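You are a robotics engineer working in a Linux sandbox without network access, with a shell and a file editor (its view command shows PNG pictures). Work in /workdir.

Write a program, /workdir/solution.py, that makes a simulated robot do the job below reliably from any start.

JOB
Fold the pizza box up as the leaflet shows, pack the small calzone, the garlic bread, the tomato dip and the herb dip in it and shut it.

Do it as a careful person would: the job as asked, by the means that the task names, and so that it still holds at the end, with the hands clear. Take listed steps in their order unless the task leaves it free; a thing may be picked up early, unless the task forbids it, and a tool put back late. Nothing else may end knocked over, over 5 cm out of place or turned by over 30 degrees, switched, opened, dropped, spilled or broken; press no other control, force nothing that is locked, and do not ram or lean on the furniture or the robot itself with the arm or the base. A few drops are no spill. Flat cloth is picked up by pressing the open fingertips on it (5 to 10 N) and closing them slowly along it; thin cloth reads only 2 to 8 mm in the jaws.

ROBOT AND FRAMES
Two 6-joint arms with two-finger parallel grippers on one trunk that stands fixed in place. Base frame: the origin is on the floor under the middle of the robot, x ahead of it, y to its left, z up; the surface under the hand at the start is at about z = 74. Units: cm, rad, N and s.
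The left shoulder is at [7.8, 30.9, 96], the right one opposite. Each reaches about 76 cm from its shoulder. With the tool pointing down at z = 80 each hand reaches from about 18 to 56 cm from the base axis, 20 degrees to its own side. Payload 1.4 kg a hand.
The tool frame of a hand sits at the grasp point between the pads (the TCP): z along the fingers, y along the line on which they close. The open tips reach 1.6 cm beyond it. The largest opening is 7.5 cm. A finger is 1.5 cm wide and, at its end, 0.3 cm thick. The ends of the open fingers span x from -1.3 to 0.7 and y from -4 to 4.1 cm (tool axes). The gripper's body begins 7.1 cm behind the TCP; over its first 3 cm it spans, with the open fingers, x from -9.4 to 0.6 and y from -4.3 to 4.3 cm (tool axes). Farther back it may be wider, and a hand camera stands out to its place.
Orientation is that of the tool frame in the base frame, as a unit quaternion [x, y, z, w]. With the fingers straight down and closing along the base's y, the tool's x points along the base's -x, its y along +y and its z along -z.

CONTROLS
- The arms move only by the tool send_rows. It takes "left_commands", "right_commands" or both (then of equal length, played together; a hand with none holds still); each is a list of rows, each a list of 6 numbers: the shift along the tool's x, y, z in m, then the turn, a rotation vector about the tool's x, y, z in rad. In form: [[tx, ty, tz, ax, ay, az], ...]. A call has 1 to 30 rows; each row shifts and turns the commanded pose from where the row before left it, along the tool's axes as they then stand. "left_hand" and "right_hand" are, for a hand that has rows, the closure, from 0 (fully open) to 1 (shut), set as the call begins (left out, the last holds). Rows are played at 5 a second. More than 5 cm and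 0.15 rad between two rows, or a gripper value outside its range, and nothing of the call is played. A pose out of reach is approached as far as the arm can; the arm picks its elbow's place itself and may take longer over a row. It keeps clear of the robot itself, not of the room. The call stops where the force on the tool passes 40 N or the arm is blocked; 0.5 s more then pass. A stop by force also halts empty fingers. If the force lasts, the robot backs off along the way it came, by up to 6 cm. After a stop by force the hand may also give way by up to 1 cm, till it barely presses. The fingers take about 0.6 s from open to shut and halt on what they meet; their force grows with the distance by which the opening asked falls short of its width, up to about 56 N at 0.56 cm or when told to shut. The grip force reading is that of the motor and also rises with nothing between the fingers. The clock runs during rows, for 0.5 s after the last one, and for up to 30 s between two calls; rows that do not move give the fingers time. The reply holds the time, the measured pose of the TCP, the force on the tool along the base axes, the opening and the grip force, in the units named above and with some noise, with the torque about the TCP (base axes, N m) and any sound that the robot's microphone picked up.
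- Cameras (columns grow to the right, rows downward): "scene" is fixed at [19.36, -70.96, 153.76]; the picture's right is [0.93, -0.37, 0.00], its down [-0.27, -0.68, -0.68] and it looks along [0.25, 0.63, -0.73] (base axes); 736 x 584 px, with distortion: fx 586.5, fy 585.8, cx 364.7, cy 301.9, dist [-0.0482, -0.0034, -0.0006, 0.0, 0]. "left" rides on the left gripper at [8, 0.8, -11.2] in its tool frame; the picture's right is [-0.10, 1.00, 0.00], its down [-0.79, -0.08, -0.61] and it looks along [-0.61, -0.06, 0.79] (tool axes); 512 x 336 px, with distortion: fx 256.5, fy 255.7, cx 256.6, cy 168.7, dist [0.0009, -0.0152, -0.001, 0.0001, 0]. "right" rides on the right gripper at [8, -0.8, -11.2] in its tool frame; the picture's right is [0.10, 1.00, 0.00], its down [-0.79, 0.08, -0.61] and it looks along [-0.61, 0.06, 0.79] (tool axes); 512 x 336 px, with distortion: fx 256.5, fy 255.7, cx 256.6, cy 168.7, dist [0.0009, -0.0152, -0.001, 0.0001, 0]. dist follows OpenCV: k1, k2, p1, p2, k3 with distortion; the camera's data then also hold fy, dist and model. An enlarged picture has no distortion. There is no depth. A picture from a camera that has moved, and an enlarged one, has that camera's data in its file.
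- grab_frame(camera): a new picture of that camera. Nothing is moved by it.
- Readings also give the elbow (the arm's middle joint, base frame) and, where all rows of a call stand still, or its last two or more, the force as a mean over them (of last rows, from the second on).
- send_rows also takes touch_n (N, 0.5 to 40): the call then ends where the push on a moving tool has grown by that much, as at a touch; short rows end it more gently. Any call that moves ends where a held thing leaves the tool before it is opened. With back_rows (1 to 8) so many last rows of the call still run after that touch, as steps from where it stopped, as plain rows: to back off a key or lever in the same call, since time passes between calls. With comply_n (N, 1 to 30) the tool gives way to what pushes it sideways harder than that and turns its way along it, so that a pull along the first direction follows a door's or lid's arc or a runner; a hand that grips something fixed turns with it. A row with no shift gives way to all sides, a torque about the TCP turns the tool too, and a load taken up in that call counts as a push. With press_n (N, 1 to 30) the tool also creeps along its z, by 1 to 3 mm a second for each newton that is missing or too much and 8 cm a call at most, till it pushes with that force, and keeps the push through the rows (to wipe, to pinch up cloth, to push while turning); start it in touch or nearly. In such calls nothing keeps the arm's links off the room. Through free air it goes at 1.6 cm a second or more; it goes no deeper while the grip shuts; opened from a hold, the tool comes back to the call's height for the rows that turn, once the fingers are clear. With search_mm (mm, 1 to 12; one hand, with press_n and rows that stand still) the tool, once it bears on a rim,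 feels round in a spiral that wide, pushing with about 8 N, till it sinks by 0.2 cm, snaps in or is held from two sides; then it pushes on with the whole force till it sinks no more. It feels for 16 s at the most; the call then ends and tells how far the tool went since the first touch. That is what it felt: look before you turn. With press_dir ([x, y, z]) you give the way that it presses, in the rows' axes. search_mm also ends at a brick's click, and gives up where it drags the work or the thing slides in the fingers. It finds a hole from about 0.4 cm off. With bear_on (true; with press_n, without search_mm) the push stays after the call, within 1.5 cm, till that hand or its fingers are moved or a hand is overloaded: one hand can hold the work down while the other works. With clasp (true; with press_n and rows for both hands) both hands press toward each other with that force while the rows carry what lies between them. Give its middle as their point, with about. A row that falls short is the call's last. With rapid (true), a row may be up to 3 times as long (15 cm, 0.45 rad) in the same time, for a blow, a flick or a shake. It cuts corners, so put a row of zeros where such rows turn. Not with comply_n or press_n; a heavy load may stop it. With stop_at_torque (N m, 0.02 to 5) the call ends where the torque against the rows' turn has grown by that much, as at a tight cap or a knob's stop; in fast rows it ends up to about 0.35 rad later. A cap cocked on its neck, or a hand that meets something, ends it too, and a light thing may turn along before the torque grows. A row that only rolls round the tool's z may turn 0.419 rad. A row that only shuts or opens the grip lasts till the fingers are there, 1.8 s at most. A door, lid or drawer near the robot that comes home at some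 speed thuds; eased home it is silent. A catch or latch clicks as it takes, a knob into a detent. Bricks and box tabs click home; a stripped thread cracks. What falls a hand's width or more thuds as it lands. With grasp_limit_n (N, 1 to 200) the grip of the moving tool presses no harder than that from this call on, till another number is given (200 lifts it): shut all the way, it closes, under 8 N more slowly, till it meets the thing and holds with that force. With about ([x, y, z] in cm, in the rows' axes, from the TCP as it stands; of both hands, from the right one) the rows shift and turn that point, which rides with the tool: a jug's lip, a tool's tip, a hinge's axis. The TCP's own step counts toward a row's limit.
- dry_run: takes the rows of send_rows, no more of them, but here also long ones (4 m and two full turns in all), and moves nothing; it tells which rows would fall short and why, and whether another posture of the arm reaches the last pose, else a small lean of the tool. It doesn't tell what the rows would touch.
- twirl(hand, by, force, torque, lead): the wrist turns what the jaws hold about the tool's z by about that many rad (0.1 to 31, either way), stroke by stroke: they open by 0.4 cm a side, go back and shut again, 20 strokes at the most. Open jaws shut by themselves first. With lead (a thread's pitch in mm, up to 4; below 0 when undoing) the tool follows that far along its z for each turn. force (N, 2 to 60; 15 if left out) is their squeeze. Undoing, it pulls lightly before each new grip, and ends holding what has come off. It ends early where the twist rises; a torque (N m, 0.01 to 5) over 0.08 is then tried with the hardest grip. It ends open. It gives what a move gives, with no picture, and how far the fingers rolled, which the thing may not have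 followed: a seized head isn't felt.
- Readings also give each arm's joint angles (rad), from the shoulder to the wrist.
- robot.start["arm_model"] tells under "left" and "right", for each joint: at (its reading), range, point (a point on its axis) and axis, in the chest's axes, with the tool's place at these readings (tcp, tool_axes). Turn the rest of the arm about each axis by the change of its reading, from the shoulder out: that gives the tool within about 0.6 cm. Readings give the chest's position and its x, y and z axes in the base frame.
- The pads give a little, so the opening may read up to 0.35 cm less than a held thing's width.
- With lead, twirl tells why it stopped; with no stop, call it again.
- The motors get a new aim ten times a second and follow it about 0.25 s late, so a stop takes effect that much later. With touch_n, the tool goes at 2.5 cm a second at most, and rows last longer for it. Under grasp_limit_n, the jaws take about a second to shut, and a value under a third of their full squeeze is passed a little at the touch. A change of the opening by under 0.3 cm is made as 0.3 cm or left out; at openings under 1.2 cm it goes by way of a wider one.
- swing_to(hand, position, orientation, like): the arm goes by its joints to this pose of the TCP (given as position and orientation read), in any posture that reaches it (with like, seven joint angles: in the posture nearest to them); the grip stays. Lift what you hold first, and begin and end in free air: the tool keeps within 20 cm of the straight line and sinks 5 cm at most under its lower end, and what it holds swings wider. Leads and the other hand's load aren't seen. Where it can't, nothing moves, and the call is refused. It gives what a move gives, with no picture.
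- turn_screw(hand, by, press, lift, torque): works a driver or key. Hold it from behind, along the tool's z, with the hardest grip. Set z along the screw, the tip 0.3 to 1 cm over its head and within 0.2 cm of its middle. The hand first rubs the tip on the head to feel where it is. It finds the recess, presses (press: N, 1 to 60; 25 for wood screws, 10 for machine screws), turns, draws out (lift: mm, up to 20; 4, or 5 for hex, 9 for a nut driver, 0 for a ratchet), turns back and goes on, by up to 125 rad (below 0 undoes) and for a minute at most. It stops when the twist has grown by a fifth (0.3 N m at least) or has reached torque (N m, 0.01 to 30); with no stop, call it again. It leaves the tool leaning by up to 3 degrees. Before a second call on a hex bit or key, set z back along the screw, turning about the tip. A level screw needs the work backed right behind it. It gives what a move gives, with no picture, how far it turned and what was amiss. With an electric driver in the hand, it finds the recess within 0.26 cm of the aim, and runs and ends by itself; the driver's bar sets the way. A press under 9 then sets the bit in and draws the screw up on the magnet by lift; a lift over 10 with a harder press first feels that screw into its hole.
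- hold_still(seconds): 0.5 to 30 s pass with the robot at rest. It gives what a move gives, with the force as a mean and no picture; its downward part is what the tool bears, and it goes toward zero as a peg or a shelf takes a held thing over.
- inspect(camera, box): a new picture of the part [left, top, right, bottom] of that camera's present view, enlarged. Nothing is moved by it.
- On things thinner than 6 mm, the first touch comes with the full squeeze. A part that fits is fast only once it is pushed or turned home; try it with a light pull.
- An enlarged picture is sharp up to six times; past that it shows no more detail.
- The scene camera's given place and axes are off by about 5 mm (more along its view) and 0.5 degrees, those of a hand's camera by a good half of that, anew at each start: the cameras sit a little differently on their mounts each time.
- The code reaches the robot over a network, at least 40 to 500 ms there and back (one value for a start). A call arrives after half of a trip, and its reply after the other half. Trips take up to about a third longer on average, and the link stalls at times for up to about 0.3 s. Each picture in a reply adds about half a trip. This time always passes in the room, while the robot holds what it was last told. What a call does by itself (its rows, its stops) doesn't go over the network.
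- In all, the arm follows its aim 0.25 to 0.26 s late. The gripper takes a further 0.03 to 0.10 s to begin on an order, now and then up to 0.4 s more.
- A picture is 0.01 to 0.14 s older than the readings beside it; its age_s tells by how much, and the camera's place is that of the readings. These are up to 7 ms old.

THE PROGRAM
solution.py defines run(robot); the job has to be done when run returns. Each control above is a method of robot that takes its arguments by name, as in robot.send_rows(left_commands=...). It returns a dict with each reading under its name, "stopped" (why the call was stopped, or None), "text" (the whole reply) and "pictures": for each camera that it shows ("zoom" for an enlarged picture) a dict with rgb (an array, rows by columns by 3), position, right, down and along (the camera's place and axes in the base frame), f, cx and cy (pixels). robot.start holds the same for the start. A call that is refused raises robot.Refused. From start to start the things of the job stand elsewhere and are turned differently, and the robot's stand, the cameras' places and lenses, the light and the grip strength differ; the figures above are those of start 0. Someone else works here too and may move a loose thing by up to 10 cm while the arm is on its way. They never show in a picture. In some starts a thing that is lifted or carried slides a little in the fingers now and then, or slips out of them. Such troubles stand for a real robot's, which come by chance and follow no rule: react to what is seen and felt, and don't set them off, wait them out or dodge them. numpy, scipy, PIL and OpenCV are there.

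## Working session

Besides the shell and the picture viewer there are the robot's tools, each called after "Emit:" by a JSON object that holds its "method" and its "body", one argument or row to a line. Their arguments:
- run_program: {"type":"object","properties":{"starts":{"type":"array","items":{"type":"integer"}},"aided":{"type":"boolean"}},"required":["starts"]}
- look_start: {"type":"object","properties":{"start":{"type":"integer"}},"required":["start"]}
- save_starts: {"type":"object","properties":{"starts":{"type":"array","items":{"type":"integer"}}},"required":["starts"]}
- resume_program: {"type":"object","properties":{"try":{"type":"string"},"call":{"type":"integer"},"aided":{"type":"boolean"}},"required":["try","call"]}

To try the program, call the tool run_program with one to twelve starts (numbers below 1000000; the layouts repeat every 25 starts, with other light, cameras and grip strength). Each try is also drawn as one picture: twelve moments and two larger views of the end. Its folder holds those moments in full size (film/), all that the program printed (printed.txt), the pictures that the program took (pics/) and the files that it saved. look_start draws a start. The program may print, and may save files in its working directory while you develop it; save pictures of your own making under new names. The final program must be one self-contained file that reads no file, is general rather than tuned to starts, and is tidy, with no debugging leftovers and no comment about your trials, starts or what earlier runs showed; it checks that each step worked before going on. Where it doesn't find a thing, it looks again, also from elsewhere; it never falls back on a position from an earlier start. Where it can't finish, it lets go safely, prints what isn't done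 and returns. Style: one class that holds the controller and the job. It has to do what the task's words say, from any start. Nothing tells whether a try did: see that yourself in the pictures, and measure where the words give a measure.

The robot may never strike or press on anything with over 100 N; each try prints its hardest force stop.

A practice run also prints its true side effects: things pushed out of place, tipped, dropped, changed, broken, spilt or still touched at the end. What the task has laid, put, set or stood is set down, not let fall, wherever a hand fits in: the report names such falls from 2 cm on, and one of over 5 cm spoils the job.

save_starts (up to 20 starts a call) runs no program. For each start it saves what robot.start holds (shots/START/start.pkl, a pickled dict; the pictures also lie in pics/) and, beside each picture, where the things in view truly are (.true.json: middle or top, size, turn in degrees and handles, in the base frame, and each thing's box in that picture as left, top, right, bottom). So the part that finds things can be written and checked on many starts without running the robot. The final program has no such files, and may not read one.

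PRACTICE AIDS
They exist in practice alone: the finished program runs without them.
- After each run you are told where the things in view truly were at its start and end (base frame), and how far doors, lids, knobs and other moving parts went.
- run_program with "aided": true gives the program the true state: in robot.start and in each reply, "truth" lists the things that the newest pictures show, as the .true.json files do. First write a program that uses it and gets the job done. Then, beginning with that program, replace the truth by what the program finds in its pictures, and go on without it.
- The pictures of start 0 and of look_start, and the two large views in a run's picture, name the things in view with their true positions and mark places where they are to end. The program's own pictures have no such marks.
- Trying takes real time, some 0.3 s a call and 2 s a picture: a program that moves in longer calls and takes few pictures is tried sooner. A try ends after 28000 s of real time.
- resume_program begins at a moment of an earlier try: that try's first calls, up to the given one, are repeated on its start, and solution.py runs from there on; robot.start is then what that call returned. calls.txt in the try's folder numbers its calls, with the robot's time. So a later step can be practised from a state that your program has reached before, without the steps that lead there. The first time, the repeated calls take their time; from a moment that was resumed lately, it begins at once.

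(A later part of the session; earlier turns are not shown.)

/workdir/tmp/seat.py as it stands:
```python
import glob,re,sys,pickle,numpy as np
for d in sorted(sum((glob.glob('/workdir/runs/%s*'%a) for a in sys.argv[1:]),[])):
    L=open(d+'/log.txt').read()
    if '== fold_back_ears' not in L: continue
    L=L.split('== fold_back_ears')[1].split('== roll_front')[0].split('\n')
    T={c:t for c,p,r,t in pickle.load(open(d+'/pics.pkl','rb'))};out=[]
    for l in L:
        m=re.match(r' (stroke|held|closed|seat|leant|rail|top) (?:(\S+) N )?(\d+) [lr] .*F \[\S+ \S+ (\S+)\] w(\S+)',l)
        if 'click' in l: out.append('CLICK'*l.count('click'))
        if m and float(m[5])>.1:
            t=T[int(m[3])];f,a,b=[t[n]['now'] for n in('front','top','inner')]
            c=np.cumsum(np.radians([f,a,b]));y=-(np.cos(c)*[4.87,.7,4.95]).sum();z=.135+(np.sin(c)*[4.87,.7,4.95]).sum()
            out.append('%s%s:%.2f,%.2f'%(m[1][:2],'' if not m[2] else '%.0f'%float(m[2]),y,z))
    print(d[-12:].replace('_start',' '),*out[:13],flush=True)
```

Emit:
{"method": "run_program", "body": {
  "starts": [87,102,96,69,93,95,97,90,91,99],
  "aided": true
}}

```text
start 87: the program ran to its end; ended at 1737 s after 1364 calls; force stops 0; side effects: none; picture: runs/076_start87/film.png
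truly, at the start (base frame, cm): pizza box middle [47.7, -13.2, 74.1], turned 14.0 degrees; small calzone middle [42.3, 38.5, 76.5], turned 30.0 degrees; pizza box inside top [47.7, -13.0, 74.3], turned 14.0 degrees; garlic bread middle [53.8, 45.0, 76.2], turned 31.0 degrees; tomato dip middle [43.4, -47.7, 75.5], turned 139.0 degrees; herb dip middle [75.4, -34.4, 75.5], turned -166.0 degrees; pizza box left side middle [36.0, -16.1, 74.1], turned to 0.0 degrees (shut 90.0, open 0.0); pizza box left front ear middle [39.0, -28.5, 74.1], turned to -0.0 degrees (shut 90.0, open 0.0); pizza box left back ear middle [33.0, -3.9, 74.1], turned to 0.0 degrees (shut 90.0, open 0.0); pizza box front wall middle [50.8, -25.4, 74.1], turned to -0.0 degrees (shut 90.0, open 0.0); pizza box wall top middle [51.4, -28.1, 74.1], turned to -0.0 degrees (shut 90.0, open 0.0); serving board middle [47.6, 41.4, 74.5], turned -59.0 degrees; pizza box inner wall middle [52.1, -30.8, 74.1], turned to 0.0 degrees (shut 90.0, open 0.0); pizza box back wall middle [44.7, -0.9, 74.1], turned to -0.0 degrees (shut 90.0, open 0.0); pizza box lid flap middle [39.0, 22.1, 74.1], turned to 0.0 degrees (shut 90.0, open 0.0); pizza box right side middle [59.5, -10.3, 74.1], turned to 0.0 degrees (shut 90.0, open 0.0)
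truly, at the end (base frame, cm): pizza box middle [40.4, -15.3, 74.1], turned 9.0 degrees; pizza box left front ear middle [35.2, -26.0, 76.6], turned to 89.6 degrees (shut 90.0, open 0.0); pizza box wall top middle [41.9, -25.1, 79.1], turned to 88.6 degrees (shut 90.0, open 0.0); pizza box front wall middle [41.9, -25.4, 76.6], turned to 89.4 degrees (shut 90.0, open 0.0); pizza box inner wall middle [41.8, -24.7, 76.7], turned to 90.5 degrees (shut 90.0, open 0.0); pizza box lid flap middle [41.7, -24.2, 76.4], turned to 85.4 degrees (shut 90.0, open 0.0); pizza box left side middle [30.8, -16.7, 76.6], turned to 89.6 degrees (shut 90.0, open 0.0); pizza box left lid wing middle [31.2, -16.3, 76.8], turned to 88.4 degrees (shut 90.0, open 0.0); serving board middle [47.7, 41.2, 74.5], turned -59.0 degrees; pizza box lid middle [40.3, -14.6, 78.7], turned to 94.3 degrees (shut 90.0, open 0.0); pizza box left back ear middle [32.1, -6.6, 76.6], turned to 89.6 degrees (shut 90.0, open 0.0); pizza box right lid wing middle [49.5, -13.5, 76.8], turned to 88.3 degrees (shut 90.0, open 0.0); pizza box right side middle [50.0, -13.9, 76.6], turned to 89.6 degrees (shut 90.0, open 0.0); pizza box back wall middle [38.9, -5.2, 76.6], turned to 87.6 degrees (shut 90.0, open 0.0)
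truly, parts that move: pizza box left side turns from 90 (shut) to 0 (open) degrees: 0 at the start, 0 to 144.5 on the way, 89.6 at the end; pizza box left front ear turns from 90 (shut) to 0 (open) degrees: -0 at the start, -31.2 to 139.9 on the way, 89.6 at the end; pizza box left back ear turns from 90 (shut) to 0 (open) degrees: 0 at the start, -19.8 to 153.7 on the way, 89.6 at the end; pizza box front wall turns from 90 (shut) to 0 (open) degrees: -0 at the start, -0 to 93.2 on the way, 89.4 at the end; pizza box wall top turns from 90 (shut) to 0 (open) degrees: -0 at the start, -1.7 to 98.4 on the way, 88.6 at the end; pizza box inner wall turns from 90 (shut) to 0 (open) degrees: 0 at the start, -1.5 to 107.7 on the way, 90.5 at the end; pizza box back wall turns from 90 (shut) to 0 (open) degrees: -0 at the start, -3.2 to 90.6 on the way, 87.6 at the end; pizza box lid flap turns from 90 (shut) to 0 (open) degrees: 0 at the start, -20.9 to 116.2 on the way, 85.4 at the end

start 102: the program ran to its end; ended at 1696 s after 1451 calls; force stops 0; side effects: none; picture: runs/076_start102/film.png
truly, at the start (base frame, cm): pizza box middle [39.2, -12.5, 74.1], turned 24.0 degrees; small calzone middle [61.1, 38.0, 76.5], turned -173.0 degrees; pizza box inside top [39.1, -12.3, 74.3], turned 24.0 degrees; garlic bread middle [48.0, 36.5, 76.2], turned -173.0 degrees; tomato dip middle [27.4, -36.7, 75.5], turned -141.0 degrees; herb dip middle [37.8, -50.0, 75.5], turned -25.0 degrees; pizza box lid middle [29.0, 10.1, 74.1], turned to 0.0 degrees (shut 90.0, open 0.0); pizza box left lid wing middle [18.7, 5.8, 74.1], turned to 0.0 degrees (shut 90.0, open 0.0); pizza box back wall middle [34.0, -1.0, 74.1], turned to -0.0 degrees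 (shut 90.0, open 0.0); pizza box left back ear middle [23.0, -6.0, 74.1], turned to 0.0 degrees (shut 90.0, open 0.0); pizza box lid flap middle [24.2, 20.7, 74.1], turned to 0.0 degrees (shut 90.0, open 0.0); pizza box right lid wing middle [39.0, 14.9, 74.1], turned to 0.0 degrees (shut 90.0, open 0.0); pizza box left front ear middle [33.4, -29.1, 74.1], turned to -0.0 degrees (shut 90.0, open 0.0); pizza box right back ear middle [45.0, 3.9, 74.1], turned to 0.0 degrees (shut 90.0, open 0.0); pizza box left side middle [28.1, -17.5, 74.1], turned to 0.0 degrees (shut 90.0, open 0.0); pizza box front wall middle [44.3, -24.0, 74.1], turned to -0.0 degrees (shut 90.0, open 0.0)
truly, at the end (base frame, cm): pizza box middle [39.3, -11.7, 74.1], turned 10.0 degrees; pizza box inside top [39.3, -11.5, 74.3], turned 10.0 degrees; pizza box left front ear middle [34.4, -22.5, 76.6], turned to 89.6 degrees (shut 90.0, open 0.0); pizza box wall top middle [41.0, -21.4, 79.1], turned to 85.9 degrees (shut 90.0, open 0.0); pizza box front wall middle [41.1, -21.7, 76.6], turned to 89.4 degrees (shut 90.0, open 0.0); pizza box inner wall middle [40.9, -21.0, 76.7], turned to 93.2 degrees (shut 90.0, open 0.0); pizza box left side middle [29.8, -13.3, 76.6], turned to 89.5 degrees (shut 90.0, open 0.0); pizza box left lid wing middle [30.1, -12.9, 76.8], turned to 88.5 degrees (shut 90.0, open 0.0); pizza box lid middle [39.2, -11.0, 78.7], turned to 94.0 degrees (shut 90.0, open 0.0); serving board middle [55.1, 37.5, 74.5], turned 97.0 degrees; pizza box right side middle [48.9, -10.0, 76.6], turned to 89.6 degrees (shut 90.0, open 0.0); pizza box left back ear middle [30.8, -3.2, 76.6], turned to 89.7 degrees (shut 90.0, open 0.0); pizza box back wall middle [37.6, -1.6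, 76.6], turned to 88.0 degrees (shut 90.0, open 0.0)
truly, parts that move: pizza box lid turns from 90 (shut) to 0 (open) degrees: 0 at the start, -1.4 to 94 on the way, 94 at the end; pizza box left lid wing turns from 90 (shut) to 0 (open) degrees: 0 at the start, -0.5 to 148.4 on the way, 88.5 at the end; pizza box back wall turns from 90 (shut) to 0 (open) degrees: -0 at the start, -1.7 to 90.6 on the way, 88 at the end; pizza box left back ear turns from 90 (shut) to 0 (open) degrees: 0 at the start, -20.4 to 150.6 on the way, 89.7 at the end; pizza box lid flap turns from 90 (shut) to 0 (open) degrees: 0 at the start, -20.8 to 115.7 on the way, 85.9 at the end; pizza box right lid wing turns from 90 (shut) to 0 (open) degrees: 0 at the start, 0 to 149.3 on the way, 89.1 at the end; pizza box left front ear turns from 90 (shut) to 0 (open) degrees: -0 at the start, -32.4 to 137.4 on the way, 89.6 at the end; pizza box right back ear turns from 90 (shut) to 0 (open) degrees: 0 at the start, -23.6 to 156.3 on the way, 90.1 at the end

start 96: the program ran to its end; ended at 1730 s after 1501 calls; force stops 0; side effects: none; picture: runs/076_start96/film.png
truly, at the start (base frame, cm): pizza box middle [39.2, 6.5, 74.1], turned 5.0 degrees; small calzone middle [74.6, 44.2, 76.5], turned -169.0 degrees; pizza box inside top [39.2, 6.6, 74.3], turned 5.0 degrees; garlic bread middle [61.6, 41.9, 76.2], turned -169.0 degrees; tomato dip middle [32.3, -22.7, 75.5], turned -67.0 degrees; herb dip middle [45.4, -30.6, 75.5], turned 39.0 degrees; pizza box left front ear middle [28.3, -7.3, 74.1], turned to -0.0 degrees (shut 90.0, open 0.0); pizza box lid flap middle [36.0, 42.7, 74.1], turned to 0.0 degrees (shut 90.0, open 0.0); pizza box left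 side middle [27.2, 5.4, 74.1], turned to 0.0 degrees (shut 90.0, open 0.0); pizza box front wall middle [40.4, -6.1, 74.1], turned to -0.0 degrees (shut 90.0, open 0.0); pizza box wall top middle [40.6, -8.9, 74.1], turned to -0.0 degrees (shut 90.0, open 0.0); pizza box inner wall middle [40.9, -11.6, 74.1], turned to 0.0 degrees (shut 90.0, open 0.0); pizza box left lid wing middle [25.9, 30.4, 74.1], turned to 0.0 degrees (shut 90.0, open 0.0); pizza box left back ear middle [26.1, 17.9, 74.1], turned to 0.0 degrees (shut 90.0, open 0.0); pizza box lid middle [37.1, 31.1, 74.1], turned to 0.0 degrees (shut 90.0, open 0.0); pizza box right front ear middle [52.4, -5.2, 74.1], turned to -0.0 degrees (shut 90.0, open 0.0)
truly, at the end (base frame, cm): pizza box middle [40.4, -10.9, 74.1], turned 6.0 degrees; pizza box left front ear middle [34.6, -21.3, 76.6], turned to 89.6 degrees (shut 90.0, open 0.0); pizza box wall top middle [41.3, -20.7, 79.1], turned to 88.7 degrees (shut 90.0, open 0.0); pizza box front wall middle [41.4, -21.0, 76.6], turned to 89.4 degrees (shut 90.0, open 0.0); pizza box inner wall middle [41.3, -20.3, 76.7], turned to 90.5 degrees (shut 90.0, open 0.0); pizza box left side middle [30.8, -11.8, 76.6], turned to 89.6 degrees (shut 90.0, open 0.0); pizza box left lid wing middle [31.1, -11.4, 76.8], turned to 88.3 degrees (shut 90.0, open 0.0); pizza box lid middle [40.3, -10.2, 78.7], turned to 94.3 degrees (shut 90.0, open 0.0); pizza box right lid wing middle [49.6, -9.6, 76.8], turned to 88.4 degrees (shut 90.0, open 0.0); pizza box right side middle [50.0, -10.0, 76.6], turned to 89.6 degrees (shut 90.0, open 0.0); pizza box back wall middle [39.4, -0.7, 76.6], turned to 87.6 degrees (shut 90.0, open 0.0); serving board middle [66.1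, 42.8, 74.5], turned 102.0 degrees
truly, parts that move: pizza box left front ear turns from 90 (shut) to 0 (open) degrees: -0 at the start, -31.4 to 140.3 on the way, 89.6 at the end; pizza box lid flap turns from 90 (shut) to 0 (open) degrees: 0 at the start, -20.9 to 115.7 on the way, 85.4 at the end; pizza box left side turns from 90 (shut) to 0 (open) degrees: 0 at the start, 0 to 143 on the way, 89.6 at the end; pizza box front wall turns from 90 (shut) to 0 (open) degrees: -0 at the start, -0 to 93.4 on the way, 89.4 at the end; pizza box wall top turns from 90 (shut) to 0 (open) degrees: -0 at the start, -1.4 to 98.3 on the way, 88.7 at the end; pizza box inner wall turns from 90 (shut) to 0 (open) degrees: 0 at the start, -1.5 to 109.1 on the way, 90.5 at the end; pizza box left lid wing turns from 90 (shut) to 0 (open) degrees: 0 at the start, -0.7 to 148.6 on the way, 88.3 at the end; pizza box left back ear turns from 90 (shut) to 0 (open) degrees: 0 at the start, -15.8 to 159.9 on the way, 89.6 at the end

start 69: the program ran to its end; ended at 1922 s after 1433 calls; force stops 0; side effects: none; picture: runs/076_start69/film.png
truly, at the start (base frame, cm): pizza box middle [50.5, -18.0, 74.1], turned 6.0 degrees; small calzone middle [55.3, 47.6, 76.5], turned -83.0 degrees; pizza box inside top [50.4, -17.9, 74.3], turned 6.0 degrees; garlic bread middle [56.8, 34.4, 76.2], turned -83.0 degrees; tomato dip middle [41.4, -53.7, 75.5], turned -66.0 degrees; herb dip middle [51.1, -47.0, 75.5], turned -86.0 degrees; pizza box left side middle [38.4, -19.2, 74.1], turned to 0.0 degrees (shut 90.0, open 0.0); pizza box left front ear middle [39.6, -31.9, 74.1], turned to -0.0 degrees (shut 90.0, open 0.0); pizza box left back ear middle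 [37.2, -6.7, 74.1], turned to 0.0 degrees (shut 90.0, open 0.0); serving board middle [55.9, 41.6, 74.5], turned -173.0 degrees; pizza box front wall middle [51.7, -30.6, 74.1], turned to -0.0 degrees (shut 90.0, open 0.0); pizza box wall top middle [51.9, -33.4, 74.1], turned to -0.0 degrees (shut 90.0, open 0.0); pizza box lid flap middle [47.0, 18.2, 74.1], turned to 0.0 degrees (shut 90.0, open 0.0); pizza box inner wall middle [52.2, -36.1, 74.1], turned to 0.0 degrees (shut 90.0, open 0.0); pizza box back wall middle [49.2, -5.5, 74.1], turned to -0.0 degrees (shut 90.0, open 0.0); pizza box left lid wing middle [37.0, 5.8, 74.1], turned to 0.0 degrees (shut 90.0, open 0.0)
truly, at the end (base frame, cm): pizza box middle [39.6, -11.8, 74.1], turned 5.0 degrees; pizza box left front ear middle [33.7, -22.1, 76.6], turned to 89.6 degrees (shut 90.0, open 0.0); pizza box wall top middle [40.4, -21.6, 79.1], turned to 87.3 degrees (shut 90.0, open 0.0); pizza box front wall middle [40.5, -21.9, 76.6], turned to 89.4 degrees (shut 90.0, open 0.0); pizza box inner wall middle [40.4, -21.2, 76.7], turned to 91.9 degrees (shut 90.0, open 0.0); pizza box left side middle [30.0, -12.5, 76.6], turned to 89.6 degrees (shut 90.0, open 0.0); pizza box left lid wing middle [30.4, -12.1, 76.8], turned to 88.3 degrees (shut 90.0, open 0.0); pizza box lid middle [39.6, -11.1, 78.7], turned to 94.4 degrees (shut 90.0, open 0.0); serving board middle [55.8, 41.6, 74.5], turned -173.0 degrees; pizza box right lid wing middle [48.8, -10.6, 76.8], turned to 88.6 degrees (shut 90.0, open 0.0); pizza box right side middle [49.3, -11.0, 76.6], turned to 89.6 degrees (shut 90.0, open 0.0); pizza box back wall middle [38.8, -1.5, 76.6], turned to 87.5 degrees (shut 90.0, open 0.0)
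truly, parts that move: pizza box left side turns from 90 (shut) to 0 (open) degrees: 0 at the start, 0 to 142.2 on the way, 89.6 at the end; pizza box left front ear turns from 90 (shut) to 0 (open) degrees: -0 at the start, -31.9 to 138.7 on the way, 89.6 at the end; pizza box left back ear turns from 90 (shut) to 0 (open) degrees: 0 at the start, -13.3 to 151.7 on the way, 89.5 at the end; pizza box front wall turns from 90 (shut) to 0 (open) degrees: -0 at the start, -0 to 93 on the way, 89.4 at the end; pizza box wall top turns from 90 (shut) to 0 (open) degrees: -0 at the start, -1.5 to 98.4 on the way, 87.3 at the end; pizza box lid flap turns from 90 (shut) to 0 (open) degrees: 0 at the start, -20.7 to 115 on the way, 85.3 at the end; pizza box inner wall turns from 90 (shut) to 0 (open) degrees: 0 at the start, -1.5 to 109.2 on the way, 91.9 at the end; pizza box back wall turns from 90 (shut) to 0 (open) degrees: -0 at the start, -2.4 to 90.6 on the way, 87.5 at the end
Could not raise the sides and fold the front ears in: the box does not look as it should.

start 93: the program ran to its end; ended at 2331 s after 1682 calls; force stops 0; side effects: pz calzone broken; picture: runs/076_start93/film.png
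truly, at the start (base frame, cm): pizza box middle [37.8, -19.1, 74.1], turned -7.0 degrees; small calzone middle [34.1, 45.1, 76.5], turned -73.0 degrees; pizza box inside top [37.8, -18.9, 74.3], turned -7.0 degrees; garlic bread middle [37.9, 32.5, 76.2], turned -73.0 degrees; tomato dip middle [29.8, -48.2, 75.5], turned 164.0 degrees; herb dip middle [53.4, -49.8, 75.5], turned -127.0 degrees; pizza box left lid wing middle [29.9, 7.2, 74.1], turned to 0.0 degrees (shut 90.0, open 0.0); pizza box left back ear middle [27.4, -5.1, 74.1], turned to 0.0 degrees (shut 90.0, open 0.0); pizza box left front ear middle [24.2, -30.2, 74.1], turned to -0.0 degrees (shut 90.0, open 0.0); pizza box front wall middle [36.2, -31.6, 74.1], turned to -0.0 degrees (shut 90.0, open 0.0); pizza box left side middle [25.8, -17.6, 74.1], turned to 0.0 degrees (shut 90.0, open 0.0); pizza box wall top middle [35.8, -34.4, 74.1], turned to -0.0 degrees (shut 90.0, open 0.0); pizza box lid middle [40.9, 5.4, 74.1], turned to 0.0 degrees (shut 90.0, open 0.0); pizza box inner wall middle [35.5, -37.1, 74.1], turned to 0.0 degrees (shut 90.0, open 0.0); pizza box back wall middle [39.4, -6.6, 74.1], turned to -0.0 degrees (shut 90.0, open 0.0); pizza box lid flap middle [42.4, 17.0, 74.1], turned to 0.0 degrees (shut 90.0, open 0.0)
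truly, at the end (base frame, cm): pizza box middle [41.8, -11.8, 74.1], turned -3.0 degrees; serving board middle [35.9, 39.5, 74.5], turned -163.0 degrees; pizza box left front ear middle [34.6, -21.3, 76.6], turned to 89.6 degrees (shut 90.0, open 0.0); pizza box wall top middle [41.3, -21.6, 79.1], turned to 87.9 degrees (shut 90.0, open 0.0); pizza box front wall middle [41.3, -21.9, 76.6], turned to 89.4 degrees (shut 90.0, open 0.0); pizza box inner wall middle [41.3, -21.2, 76.7], turned to 91.2 degrees (shut 90.0, open 0.0); pizza box left side middle [32.2, -11.3, 76.6], turned to 89.6 degrees (shut 90.0, open 0.0); pizza box left lid wing middle [32.6, -10.9, 76.8], turned to 87.9 degrees (shut 90.0, open 0.0); pizza box lid middle [41.8, -11.1, 78.7], turned to 94.4 degrees (shut 90.0, open 0.0); pizza box right side middle [51.5, -12.3, 76.6], turned to 89.6 degrees (shut 90.0, open 0.0); pizza box right lid wing middle [51.1, -11.8, 76.8], turned to 88.4 degrees (shut 90.0, open 0.0); pizza box back wall middle [42.3, -1.5, 76.6], turned to 87.5 degrees (shut 90.0, open 0.0); pizza box right back ear middle [49.2, -2.3, 76.6], turned to 89.5 degrees (shut 90.0, open 0.0)
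truly, parts that move: pizza box left lid wing turns from 90 (shut) to 0 (open) degrees: 0 at the start, 0 to 146.7 on the way, 87.9 at the end; pizza box left back ear turns from 90 (shut) to 0 (open) degrees: 0 at the start, -16.5 to 148.9 on the way, 90.2 at the end; pizza box left front ear turns from 90 (shut) to 0 (open) degrees: -0 at the start, -33.1 to 142.1 on the way, 89.6 at the end; pizza box front wall turns from 90 (shut) to 0 (open) degrees: -0 at the start, -0 to 92.8 on the way, 89.4 at the end; pizza box left side turns from 90 (shut) to 0 (open) degrees: 0 at the start, 0 to 143.2 on the way, 89.6 at the end; pizza box wall top turns from 90 (shut) to 0 (open) degrees: -0 at the start, -1.5 to 98.4 on the way, 87.9 at the end; pizza box lid turns from 90 (shut) to 0 (open) degrees: 0 at the start, -1.5 to 94.4 on the way, 94.4 at the end; pizza box inner wall turns from 90 (shut) to 0 (open) degrees: 0 at the start, -1.5 to 109.2 on the way, 91.2 at the end
Could not pack the calzone: the calzone cannot be taken.
Could not pack the calzone: the calzone cannot be taken.

start 95: the program ran to its end; ended at 1689 s after 1421 calls; force stops 1, the hardest at 40 N; side effects: none; picture: runs/076_start95/film.png
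truly, at the start (base frame, cm): pizza box middle [48.6, -20.6, 74.1], turned 8.0 degrees; small calzone middle [39.4, 33.0, 76.5], turned 18.0 degrees; pizza box inside top [48.6, -20.4, 74.3], turned 8.0 degrees; garlic bread middle [52.0, 36.9, 76.2], turned 18.0 degrees; tomato dip middle [37.7, -55.9, 75.5], turned -65.0 degrees; herb dip middle [31.4, -40.0, 75.5], turned 156.0 degrees; pizza box left side middle [36.6, -22.3, 74.1], turned to 0.0 degrees (shut 90.0, open 0.0); pizza box left front ear middle [38.4, -34.9, 74.1], turned to -0.0 degrees (shut 90.0, open 0.0); serving board middle [45.1, 34.7, 74.5], turned -72.0 degrees; pizza box front wall middle [50.3, -33.1, 74.1], turned to -0.0 degrees (shut 90.0, open 0.0); pizza box wall top middle [50.7, -35.9, 74.1], turned to -0.0 degrees (shut 90.0, open 0.0); pizza box left back ear middle [34.9, -9.8, 74.1], turned to 0.0 degrees (shut 90.0, open 0.0); pizza box inner wall middle [51.1, -38.6, 74.1], turned to 0.0 degrees (shut 90.0, open 0.0); pizza box back wall middle [46.9, -8.1, 74.1], turned to -0.0 degrees (shut 90.0, open 0.0); pizza box right side middle [60.6, -18.9, 74.1], turned to 0.0 degrees (shut 90.0, open 0.0); pizza box right front ear middle [62.3, -31.6, 74.1], turned to -0.0 degrees (shut 90.0, open 0.0)
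truly, at the end (base frame, cm): pizza box middle [40.0, -19.2, 74.1], turned 1.0 degrees; pizza box wall top middle [40.2, -29.0, 79.1], turned to 89.3 degrees (shut 90.0, open 0.0); pizza box front wall middle [40.2, -29.4, 76.6], turned to 89.4 degrees (shut 90.0, open 0.0); pizza box inner wall middle [40.2, -28.7, 76.6], turned to 89.9 degrees (shut 90.0, open 0.0); pizza box lid flap middle [40.2, -28.2, 76.4], turned to 85.4 degrees (shut 90.0, open 0.0); serving board middle [44.9, 35.8, 74.5], turned -77.0 degrees; pizza box left side middle [30.4, -19.4, 76.6], turned to 89.6 degrees (shut 90.0, open 0.0); pizza box left lid wing middle [30.8, -18.9, 76.8], turned to 88.1 degrees (shut 90.0, open 0.0); pizza box lid middle [40.0, -18.5, 78.7], turned to 94.3 degrees (shut 90.0, open 0.0); pizza box right side middle [49.7, -19.0, 76.6], turned to 89.6 degrees (shut 90.0, open 0.0); pizza box left back ear middle [32.9, -9.5, 76.6], turned to 90.0 degrees (shut 90.0, open 0.0); pizza box back wall middle [39.8, -8.9, 76.6], turned to 87.6 degrees (shut 90.0, open 0.0)
truly, parts that move: pizza box left side turns from 90 (shut) to 0 (open) degrees: 0 at the start, 0 to 143.8 on the way, 89.6 at the end; pizza box left front ear turns from 90 (shut) to 0 (open) degrees: -0 at the start, -31.5 to 148.2 on the way, 89.6 at the end; pizza box front wall turns from 90 (shut) to 0 (open) degrees: -0 at the start, -0 to 92.4 on the way, 89.4 at the end; pizza box wall top turns from 90 (shut) to 0 (open) degrees: -0 at the start, -1.7 to 98.3 on the way, 89.3 at the end; pizza box left back ear turns from 90 (shut) to 0 (open) degrees: 0 at the start, -18.1 to 157.4 on the way, 90 at the end; pizza box inner wall turns from 90 (shut) to 0 (open) degrees: 0 at the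 start, -1.4 to 108.6 on the way, 89.9 at the end; pizza box back wall turns from 90 (shut) to 0 (open) degrees: -0 at the start, -3.9 to 90.6 on the way, 87.6 at the end; pizza box right side turns from 90 (shut) to 0 (open) degrees: 0 at the start, 0 to 145.5 on the way, 89.6 at the end
Could not roll the front wall: a move was stopped.

start 97: the program ran to its end; ended at 1786 s after 1434 calls; force stops 0; side effects: none; picture: runs/076_start97/film.png
truly, at the start (base frame, cm): pizza box middle [48.7, 4.5, 74.1], turned 142.0 degrees; small calzone middle [54.7, 37.1, 76.5], turned 62.0 degrees; pizza box inside top [48.6, 4.4, 74.3], turned 142.0 degrees; garlic bread middle [60.9, 48.7, 76.2], turned 62.0 degrees; tomato dip middle [46.2, -49.3, 75.5], turned -44.0 degrees; herb dip middle [62.2, -42.2, 75.5], turned 79.0 degrees; pizza box lid middle [33.4, -15.0, 74.1], turned to -0.0 degrees (shut 90.0, open 0.0); pizza box left lid wing middle [42.0, -22.1, 74.1], turned to 0.0 degrees (shut 90.0, open 0.0); pizza box lid flap middle [26.3, -24.1, 74.1], turned to 0.0 degrees (shut 90.0, open 0.0); pizza box back wall middle [40.9, -5.4, 74.1], turned to -0.0 degrees (shut 90.0, open 0.0); pizza box right lid wing middle [24.5, -8.4, 74.1], turned to 0.0 degrees (shut 90.0, open 0.0); pizza box left back ear middle [50.5, -12.8, 74.1], turned to 0.0 degrees (shut 90.0, open 0.0); pizza box right back ear middle [31.4, 2.1, 74.1], turned to 0.0 degrees (shut 90.0, open 0.0); serving board middle [57.6, 42.4, 74.5], turned -28.0 degrees; pizza box left side middle [58.2, -2.9, 74.1], turned to 0.0 degrees (shut 90.0, open 0.0); pizza box right side middle [39.1, 12.0, 74.1], turned to 0.0 degrees (shut 90.0, open 0.0)
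truly, at the end (base frame, cm): pizza box middle [39.9, 12.9, 74.1], turned 176.0 degrees; pizza box inside top [39.9, 12.8, 74.3], turned 176.0 degrees; pizza box right front ear middle [33.8, 23.2, 76.6], turned to 89.6 degrees (shut 90.0, open 0.0); pizza box wall top middle [40.6, 22.8, 79.1], turned to 88.6 degrees (shut 90.0, open 0.0); pizza box front wall middle [40.6, 23.1, 76.6], turned to 89.4 degrees (shut 90.0, open 0.0); pizza box inner wall middle [40.5, 22.4, 76.7], turned to 90.6 degrees (shut 90.0, open 0.0); pizza box lid flap middle [40.5, 21.9, 76.4], turned to 85.3 degrees (shut 90.0, open 0.0); pizza box right side middle [30.2, 13.6, 76.6], turned to 89.6 degrees (shut 90.0, open 0.0); pizza box right lid wing middle [30.6, 13.2, 76.8], turned to 88.2 degrees (shut 90.0, open 0.0); pizza box lid middle [39.8, 12.2, 78.7], turned to 94.4 degrees (shut 90.0, open 0.0); serving board middle [57.6, 42.4, 74.5], turned -28.0 degrees; pizza box left lid wing middle [49.1, 11.9, 76.8], turned to 88.3 degrees (shut 90.0, open 0.0); pizza box left side middle [49.5, 12.3, 76.6], turned to 89.6 degrees (shut 90.0, open 0.0); pizza box back wall middle [39.2, 2.7, 76.6], turned to 87.5 degrees (shut 90.0, open 0.0)
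truly, parts that move: pizza box lid turns from 90 (shut) to 0 (open) degrees: -0 at the start, -1.5 to 94.4 on the way, 94.4 at the end; pizza box left lid wing turns from 90 (shut) to 0 (open) degrees: 0 at the start, -0.3 to 148.1 on the way, 88.3 at the end; pizza box lid flap turns from 90 (shut) to 0 (open) degrees: 0 at the start, -20.9 to 112.9 on the way, 85.3 at the end; pizza box back wall turns from 90 (shut) to 0 (open) degrees: -0 at the start, -3.9 to 90.7 on the way, 87.5 at the end; pizza box right lid wing turns from 90 (shut) to 0 (open) degrees: 0 at the start, -0.9 to 148.2 on the way, 88.2 at the end; pizza box left back ear turns from 90 (shut) to 0 (open) degrees: 0 at the start, -25.2 to 157.6 on the way, 89.5 at the end; pizza box right back ear turns from 90 (shut) to 0 (open) degrees: 0 at the start, -13.7 to 160 on the way, 89.5 at the end; pizza box left side turns from 90 (shut) to 0 (open) degrees: 0 at the start, 0 to 146.4 on the way, 89.6 at the end

start 90: the program ran to its end; ended at 1645 s after 1467 calls; force stops 0; side effects: none; picture: runs/076_start90/film.png
truly, at the start (base frame, cm): pizza box middle [48.3, -2.3, 74.1], turned 16.0 degrees; small calzone middle [66.5, 50.4, 76.5], turned 156.0 degrees; pizza box inside top [48.3, -2.2, 74.3], turned 16.0 degrees; garlic bread middle [54.5, 55.9, 76.2], turned 156.0 degrees; tomato dip middle [70.2, -27.2, 75.5], turned -51.0 degrees; herb dip middle [58.3, -28.5, 75.5], turned 173.0 degrees; pizza box left side middle [36.7, -5.6, 74.1], turned to 0.0 degrees (shut 90.0, open 0.0); pizza box left front ear middle [40.1, -17.9, 74.1], turned to -0.0 degrees (shut 90.0, open 0.0); pizza box left back ear middle [33.3, 6.5, 74.1], turned to 0.0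 degrees (shut 90.0, open 0.0); pizza box front wall middle [51.7, -14.5, 74.1], turned to -0.0 degrees (shut 90.0, open 0.0); pizza box wall top middle [52.5, -17.2, 74.1], turned to -0.0 degrees (shut 90.0, open 0.0); pizza box inner wall middle [53.2, -19.8, 74.1], turned to 0.0 degrees (shut 90.0, open 0.0); pizza box lid flap middle [38.6, 32.7, 74.1], turned to 0.0 degrees (shut 90.0, open 0.0); pizza box back wall middle [45.0, 9.8, 74.1], turned to -0.0 degrees (shut 90.0, open 0.0); pizza box left lid wing middle [30.9, 18.8, 74.1], turned to 0.0 degrees (shut 90.0, open 0.0); pizza box right side middle [60.0, 0.9, 74.1], turned to 0.0 degrees (shut 90.0, open 0.0)
truly, at the end (base frame, cm): pizza box middle [41.7, -9.9, 74.1], turned 6.0 degrees; pizza box left front ear middle [36.0, -20.4, 76.6], turned to 89.6 degrees (shut 90.0, open 0.0); pizza box wall top middle [42.7, -19.7, 79.1], turned to 88.6 degrees (shut 90.0, open 0.0); pizza box front wall middle [42.7, -20.0, 76.6], turned to 89.4 degrees (shut 90.0, open 0.0); pizza box inner wall middle [42.6, -19.3, 76.7], turned to 90.6 degrees (shut 90.0, open 0.0); pizza box lid flap middle [42.6, -18.9, 76.4], turned to 85.4 degrees (shut 90.0, open 0.0); pizza box left side middle [32.0, -10.9, 76.6], turned to 89.6 degrees (shut 90.0, open 0.0); pizza box left lid wing middle [32.4, -10.4, 76.8], turned to 88.1 degrees (shut 90.0, open 0.0); pizza box lid middle [41.6, -9.2, 78.7], turned to 94.4 degrees (shut 90.0, open 0.0); serving board middle [59.0, 52.1, 74.5], turned 66.0 degrees; pizza box right lid wing middle [50.8, -8.5, 76.8], turned to 88.2 degrees (shut 90.0, open 0.0); pizza box right side middle [51.3, -8.9, 76.6], turned to 89.6 degrees (shut 90.0, open 0.0); pizza box left back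 ear middle [33.8, -0.8, 76.6], turned to 89.5 degrees (shut 90.0, open 0.0); pizza box back wall middle [40.6, 0.3, 76.6], turned to 87.6 degrees (shut 90.0, open 0.0); pizza box right back ear middle [47.5, 0.6, 76.6], turned to 89.6 degrees (shut 90.0, open 0.0)
truly, parts that move: pizza box left side turns from 90 (shut) to 0 (open) degrees: 0 at the start, 0 to 143.3 on the way, 89.6 at the end; pizza box left front ear turns from 90 (shut) to 0 (open) degrees: -0 at the start, -31.9 to 134.4 on the way, 89.6 at the end; pizza box left back ear turns from 90 (shut) to 0 (open) degrees: 0 at the start, -16.8 to 152.7 on the way, 89.5 at the end; pizza box front wall turns from 90 (shut) to 0 (open) degrees: -0 at the start, -0 to 94.3 on the way, 89.4 at the end; pizza box wall top turns from 90 (shut) to 0 (open) degrees: -0 at the start, -1.7 to 98.2 on the way, 88.6 at the end; pizza box inner wall turns from 90 (shut) to 0 (open) degrees: 0 at the start, -1.5 to 107.4 on the way, 90.6 at the end; pizza box lid flap turns from 90 (shut) to 0 (open) degrees: 0 at the start, -18.6 to 108.6 on the way, 85.4 at the end; pizza box back wall turns from 90 (shut) to 0 (open) degrees: -0 at the start, -1.9 to 90.6 on the way, 87.6 at the end

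start 91: the program ran to its end; ended at 2092 s after 1488 calls; force stops 1, the hardest at 40 N; side effects: none; picture: runs/076_start91/film.png
truly, at the start (base frame, cm): pizza box middle [53.2, 2.7, 74.1], turned 24.0 degrees; small calzone middle [68.3, 44.4, 76.5], turned 142.0 degrees; pizza box inside top [53.1, 2.8, 74.3], turned 24.0 degrees; garlic bread middle [57.9, 52.5, 76.2], turned 142.0 degrees; tomato dip middle [53.0, -25.7, 75.5], turned 99.0 degrees; herb dip middle [65.2, -33.5, 75.5], turned -94.0 degrees; pizza box lid flap middle [38.5, 35.9, 74.1], turned to 0.0 degrees (shut 90.0, open 0.0); pizza box left lid wing middle [32.9, 21.1, 74.1], turned to 0.0 degrees (shut 90.0, open 0.0); pizza box lid middle [43.2, 25.3, 74.1], turned to 0.0 degrees (shut 90.0, open 0.0); pizza box left front ear middle [47.3, -13.9, 74.1], turned to -0.0 degrees (shut 90.0, open 0.0); pizza box right lid wing middle [53.3, 30.1, 74.1], turned to 0.0 degrees (shut 90.0, open 0.0)
truly, at the end (base frame, cm): pizza box middle [39.0, -11.7, 74.1], turned 2.0 degrees; pizza box inside top [39.0, -11.5, 74.3], turned 2.0 degrees; pizza box left front ear middle [32.6, -21.8, 76.6], turned to 89.6 degrees (shut 90.0, open 0.0); pizza box wall top middle [39.4, -21.5, 79.1], turned to 86.9 degrees (shut 90.0, open 0.0); pizza box front wall middle [39.4, -21.9, 76.6], turned to 89.4 degrees (shut 90.0, open 0.0); pizza box inner wall middle [39.3, -21.2, 76.7], turned to 92.2 degrees (shut 90.0, open 0.0); pizza box lid flap middle [39.3, -20.7, 76.4], turned to 85.3 degrees (shut 90.0, open 0.0); pizza box right front ear middle [46.1, -21.3, 76.6], turned to 89.6 degrees (shut 90.0, open 0.0); pizza box left side middle [29.3, -12.0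, 76.6], turned to 89.6 degrees (shut 90.0, open 0.0); pizza box left lid wing middle [29.7, -11.6, 76.8], turned to 88.2 degrees (shut 90.0, open 0.0); pizza box lid middle [39.0, -11.0, 78.7], turned to 94.4 degrees (shut 90.0, open 0.0); pizza box right lid wing middle [48.2, -10.9, 76.8], turned to 88.2 degrees (shut 90.0, open 0.0); pizza box right side middle [48.7, -11.3, 76.6], turned to 89.6 degrees (shut 90.0, open 0.0); pizza box left back ear middle [31.7, -2.1, 76.6], turned to 89.5 degrees (shut 90.0, open 0.0); serving board middle [60.6, 47.3, 74.5], turned 53.0 degrees; pizza box back wall middle [38.6, -1.4, 76.6], turned to 87.5 degrees (shut 90.0, open 0.0)
truly, parts that move: pizza box lid flap turns from 90 (shut) to 0 (open) degrees: 0 at the start, -20.7 to 113 on the way, 85.3 at the end; pizza box left lid wing turns from 90 (shut) to 0 (open) degrees: 0 at the start, -0.4 to 148.4 on the way, 88.2 at the end; pizza box lid turns from 90 (shut) to 0 (open) degrees: 0 at the start, -1.5 to 94.5 on the way, 94.4 at the end; pizza box left front ear turns from 90 (shut) to 0 (open) degrees: -0 at the start, -27.9 to 141.1 on the way, 89.6 at the end; pizza box right lid wing turns from 90 (shut) to 0 (open) degrees: 0 at the start, -0.5 to 148.4 on the way, 88.2 at the end; pizza box left back ear turns from 90 (shut) to 0 (open) degrees: 0 at the start, -18.3 to 157.8 on the way, 89.5 at the end; pizza box back wall turns from 90 (shut) to 0 (open) degrees: -0 at the start, -3.7 to 90.6 on the way, 87.5 at the end; pizza box right back ear turns from 90 (shut) to 0 (open) degrees: 0 at the start, -20.5 to 155.7 on the way, 89.5 at the end
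Could not raise the sides and fold the front ears in: a move was stopped.

start 99: the program ran to its end; ended at 2014 s after 1514 calls; force stops 0; side effects: none; picture: runs/076_start99/film.png
truly, at the start (base frame, cm): pizza box middle [43.3, 0.0, 74.1], turned 9.0 degrees; small calzone middle [69.2, 46.6, 76.5], turned -163.0 degrees; pizza box inside top [43.2, 0.1, 74.3], turned 9.0 degrees; garlic bread middle [56.6, 42.8, 76.2], turned -163.0 degrees; tomato dip middle [52.3, -36.5, 75.5], turned -138.0 degrees; herb dip middle [27.2, -24.6, 75.5], turned 47.0 degrees; pizza box left front ear middle [33.4, -14.6, 74.1], turned to -0.0 degrees (shut 90.0, open 0.0); pizza box left lid wing middle [28.2, 22.9, 74.1], turned to 0.0 degrees (shut 90.0, open 0.0); pizza box lid middle [39.3, 24.4, 74.1], turned to 0.0 degrees (shut 90.0, open 0.0); pizza box left side middle [31.3, -2.0, 74.1], turned to 0.0 degrees (shut 90.0, open 0.0); pizza box left back ear middle [29.3, 10.4, 74.1], turned to 0.0 degrees (shut 90.0, open 0.0); pizza box back wall middle [41.2, 12.4, 74.1], turned to -0.0 degrees (shut 90.0, open 0.0); pizza box front wall middle [45.3, -12.5, 74.1], turned to -0.0 degrees (shut 90.0, open 0.0); pizza box lid flap middle [37.4, 35.9, 74.1], turned to 0.0 degrees (shut 90.0, open 0.0); pizza box wall top middle [45.8, -15.2, 74.1], turned to -0.0 degrees (shut 90.0, open 0.0); pizza box inner wall middle [46.2, -18.0, 74.1], turned to 0.0 degrees (shut 90.0, open 0.0)
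truly, at the end (base frame, cm): pizza box inside top [41.5, -11.1, 74.3], turned 7.0 degrees; pizza box left front ear middle [35.9, -21.8, 76.6], turned to 89.6 degrees (shut 90.0, open 0.0); pizza box wall top middle [42.6, -21.1, 79.1], turned to 87.6 degrees (shut 90.0, open 0.0); pizza box front wall middle [42.7, -21.4, 76.6], turned to 89.4 degrees (shut 90.0, open 0.0); pizza box inner wall middle [42.6, -20.7, 76.7], turned to 91.6 degrees (shut 90.0, open 0.0); pizza box lid flap middle [42.5, -20.2, 76.4], turned to 85.6 degrees (shut 90.0, open 0.0); pizza box left side middle [31.9, -12.4, 76.6], turned to 89.6 degrees (shut 90.0, open 0.0); pizza box left lid wing middle [32.3, -11.9, 76.8], turned to 88.4 degrees (shut 90.0, open 0.0); pizza box lid middle [41.4, -10.6, 78.7], turned to 94.2 degrees (shut 90.0, open 0.0); pizza box right lid wing middle [50.6, -9.8, 76.8], turned to 88.5 degrees (shut 90.0, open 0.0); pizza box right side middle [51.1, -10.2, 76.6], turned to 89.6 degrees (shut 90.0, open 0.0); pizza box left back ear middle [33.5, -2.3, 76.6], turned to 89.8 degrees (shut 90.0, open 0.0); serving board middle [63.5, 45.0, 74.5], turned 107.0 degrees; pizza box back wall middle [40.3, -1.1, 76.6], turned to 87.7 degrees (shut 90.0, open 0.0); pizza box right back ear middle [47.2, -0.7, 76.6], turned to 89.8 degrees (shut 90.0, open 0.0)
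truly, parts that move: pizza box left front ear turns from 90 (shut) to 0 (open) degrees: -0 at the start, -30.4 to 134.8 on the way, 89.6 at the end; pizza box left lid wing turns from 90 (shut) to 0 (open) degrees: 0 at the start, -0.6 to 148.2 on the way, 88.4 at the end; pizza box lid turns from 90 (shut) to 0 (open) degrees: 0 at the start, -1.4 to 94.2 on the way, 94.2 at the end; pizza box left side turns from 90 (shut) to 0 (open) degrees: 0 at the start, 0 to 143.7 on the way, 89.6 at the end; pizza box left back ear turns from 90 (shut) to 0 (open) degrees: 0 at the start, -17.7 to 157.7 on the way, 89.8 at the end; pizza box back wall turns from 90 (shut) to 0 (open) degrees: -0 at the start, -1.9 to 90.7 on the way, 87.7 at the end; pizza box front wall turns from 90 (shut) to 0 (open) degrees: -0 at the start, -0 to 93 on the way, 89.4 at the end; pizza box lid flap turns from 90 (shut) to 0 (open) degrees: 0 at the start, -19.8 to 115.8 on the way, 85.6 at the end
```

```bash
cd /workdir && export OMP_NUM_THREADS=1; python3 tmp/seat.py 076 | cut -c1-250; awk '/== fold_flap/,/== calzone/' runs/076_start93/log.txt | cut -c1-130 | grep -v "^spot" | head -50; grep -h "picked\|weak" runs/076_*/log.txt | awk '{print $1, $2, $4, $17}' | sed 's/picked //' | tr '\n' ';'
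```

```text
076 102 st:1.50,0.33 he6:1.37,0.33 he21:0.65,0.29 se:0.65,0.28 he9:0.66,0.29 se:0.65,0.20 he8:0.66,0.20 se:0.65,0.19 he9:0.65,0.19 CLICKCLICK se:0.66,0.16 to:0.78,0.08
/076 69 st:1.81,0.33 he9:1.79,0.34 he20:0.65,0.29 se:0.65,0.26 he8:0.66,0.23 CLICKCLICK se:0.66,0.18 to:0.78,0.07
/076 87 st:2.02,0.34 he12:1.90,0.34 he20:0.65,0.21 CLICKCLICK se:0.66,0.18 to:0.77,0.06
/076 90 st:1.95,0.34 he8:1.85,0.34 he20:0.66,0.21 CLICKCLICK se:0.66,0.18 to:0.77,0.07
/076 91 st:1.95,0.34 he8:1.86,0.34 he20:0.65,0.28 se:0.65,0.19 CLICKCLICK he7:0.65,0.18 se:0.66,0.18 to:0.77,0.08
/076 93 st:1.93,0.34 he7:1.83,0.34 he23:0.78,0.30 se:0.65,0.22 he8:0.67,0.20 CLICKCLICK se:0.66,0.18 to:0.77,0.07
/076 95 st:2.01,0.34 he8:1.83,0.34 he6:0.70,0.27 CLICKCLICK se:0.66,0.17 to:0.78,0.05
/076 96 st:2.03,0.34 he8:1.95,0.34 he6:0.66,0.29 CLICKCLICK se:0.66,0.17 to:0.77,0.06
/076 97 st:1.80,0.33 he11:1.69,0.34 he19:0.66,0.21 CLICKCLICK se:0.66,0.18 to:0.77,0.06
/076 99 st:2.18,0.34 he7:2.09,0.34 he7:1.86,0.34 he8:1.55,0.33 he7:0.80,0.30 se:0.79,0.30 he7:0.79,0.30 se:0.79,0.30 he27:0.79,0.30 se:0.65,0.28 he8:0.66,0.29 CLICKCLICK se:0.65,0.16
== fold_flap: call 1058, 1513 s, real 2370
carry calzone 0.0 1.8 3.9 [4.6 12.39 12.18 11.07 9.26]
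!! 1078 stopped in row 8 (left hand): the held thing left the tool; the comman
 picked 6.8 N l [-10. 56.6 0.9] e [0. 0. 0.] F [0 0 0] w3.90
carry calzone 0.0 1.8 3.9 [4.6 12.39 12.18 11.07 9.26]
 weak 3.3 N l [-9.9 56.8 1. ] e [0.1 0.1 0.1] F [0 0 0] w4.06
 picked 4.3 N l [-9.9 56.8 1. ] e [0.1 0.1 0.1] F [0 0 0] w4.06
carry calzone 0.0 1.8 3.9 [4.6 12.39 12.18 11.07 9.26]
 weak 3.5 N l [-9.9 56.5 0.9] e [-0. 0. 0.] F [0 0 0] w4.10
 picked 8.5 N l [-9.9 56.5 0.9] e [-0. 0. 0.] F [0 0 0] w3.84
carry calzone 0.0 1.8 3.9 [4.6 12.39 12.18 11.07 9.26]
 picked 5.6 N l [-9.3 57.2 0.9] e [-0. -0. 0.1] F [0 0 0] w3.97
FAIL 1168 pack:2358 move_item:2271 pick:2266 RuntimeError: the calzone cannot be taken
 end
carry calzone 0.1 2.1 5.8 [12.61 12.4 12.19 11.08 9.27]
 picked 6.5 N l [-9.1 57.4 1. ] e [0. 0. 0.1] F [0 0 0] w3.94
carry calzone 0.1 2.3 4.8 [12.6 12.39 12.18 11.07 9.26]
 picked 4.8 N l [-9.2 57. 0.9] e [0. -0. 0.] F [-1 0 0] w4.00
carry calzone 0.2 5.3 5.2 [4.61 16.41 16.22 13.69 9.32]
 picked 5.2 N l [-9.1 57.2 1. ] e [-0. -0.1 0.1] F [0 0 0] w3.97
carry calzone 0.4 5.2 4.8 [4.63 16.44 16.24 13.71 9.35]
 picked 7.0 N l [-9. 57.4 1. ] e [0.1 -0.1 0.1] F [0 -2 0] w3.90
FAIL 1308 pack:2358 move_item:2271 pick:2266 RuntimeError: the calzone cannot be taken
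 end
carry calzone 0.7 5.4 5.7 [4.61 12.41 12.22 11.12 9.32]
 picked 6.8 N l [-9.1 57.6 1. ] e [0.1 -0. 0.1] F [0 0 0] w3.90
carry calzone 0.2 2.5 7.2 [4.6 16.4 16.21 13.68 9.32]
 weak 3.2 N l [-9.1 57.2 0.9] e [0.1 0. 0. ] F [0 0 -1] w4.16
 picked 8.2 N l [-9.1 57.2 0.9] e [0.1 0. 0. ] F [-1 0 0] w3.84
 set l [-3.8 3.2 0.1] e [-0.3 0.3 0. ] F [0 -1 7] w3.84
== calzone: call 1420, 1981 s, real 2779
8.1 r w4.58;6.4 l ;7.1 l ;7.9 r ;7.3 r w4.51;4.5 l ;6.8 l w3.71;4.5 r ;5.4 r w4.58;6.4 l w4.64;7.0 l ;7.8 r w4.57;7.1 r ;5.9 r w4.60;6.4 l ;4.0 l ;7.5 r w4.55;8.6 r ;5.5 r ;4.9 l 0];4.2 l ;5.1 r ;7.8 r ;6.8 l ;weak 3.3 l w4.06;4.3 l w4.06;weak 3.5 l ;8.5 l ;5.6 l ;6.5 l w3.94;4.8 l ;5.2 l w3.97;7.0 l w3.90;6.8 l w3.90;weak 3.2 l w4.16;8.2 l w3.84;5.1 l w3.74;5.2 r w4.61;7.9 r ;7.7 r w4.58;3.8 l ;4.2 l ;4.8 r w4.61;6.1 r ;6.0 r w4.52;7.7 r w4.56;6.3 l w3.73;4.5 l ;7.7 r ;7.3 r ;8.3 r ;5.8 l ;3.8 l ;7.2 r w4.54;5.7 r ;8.5 r ;6.8 r w4.53;4.5 l ;7.1 l ;8.7 r ;7.8 r w4.55;
```

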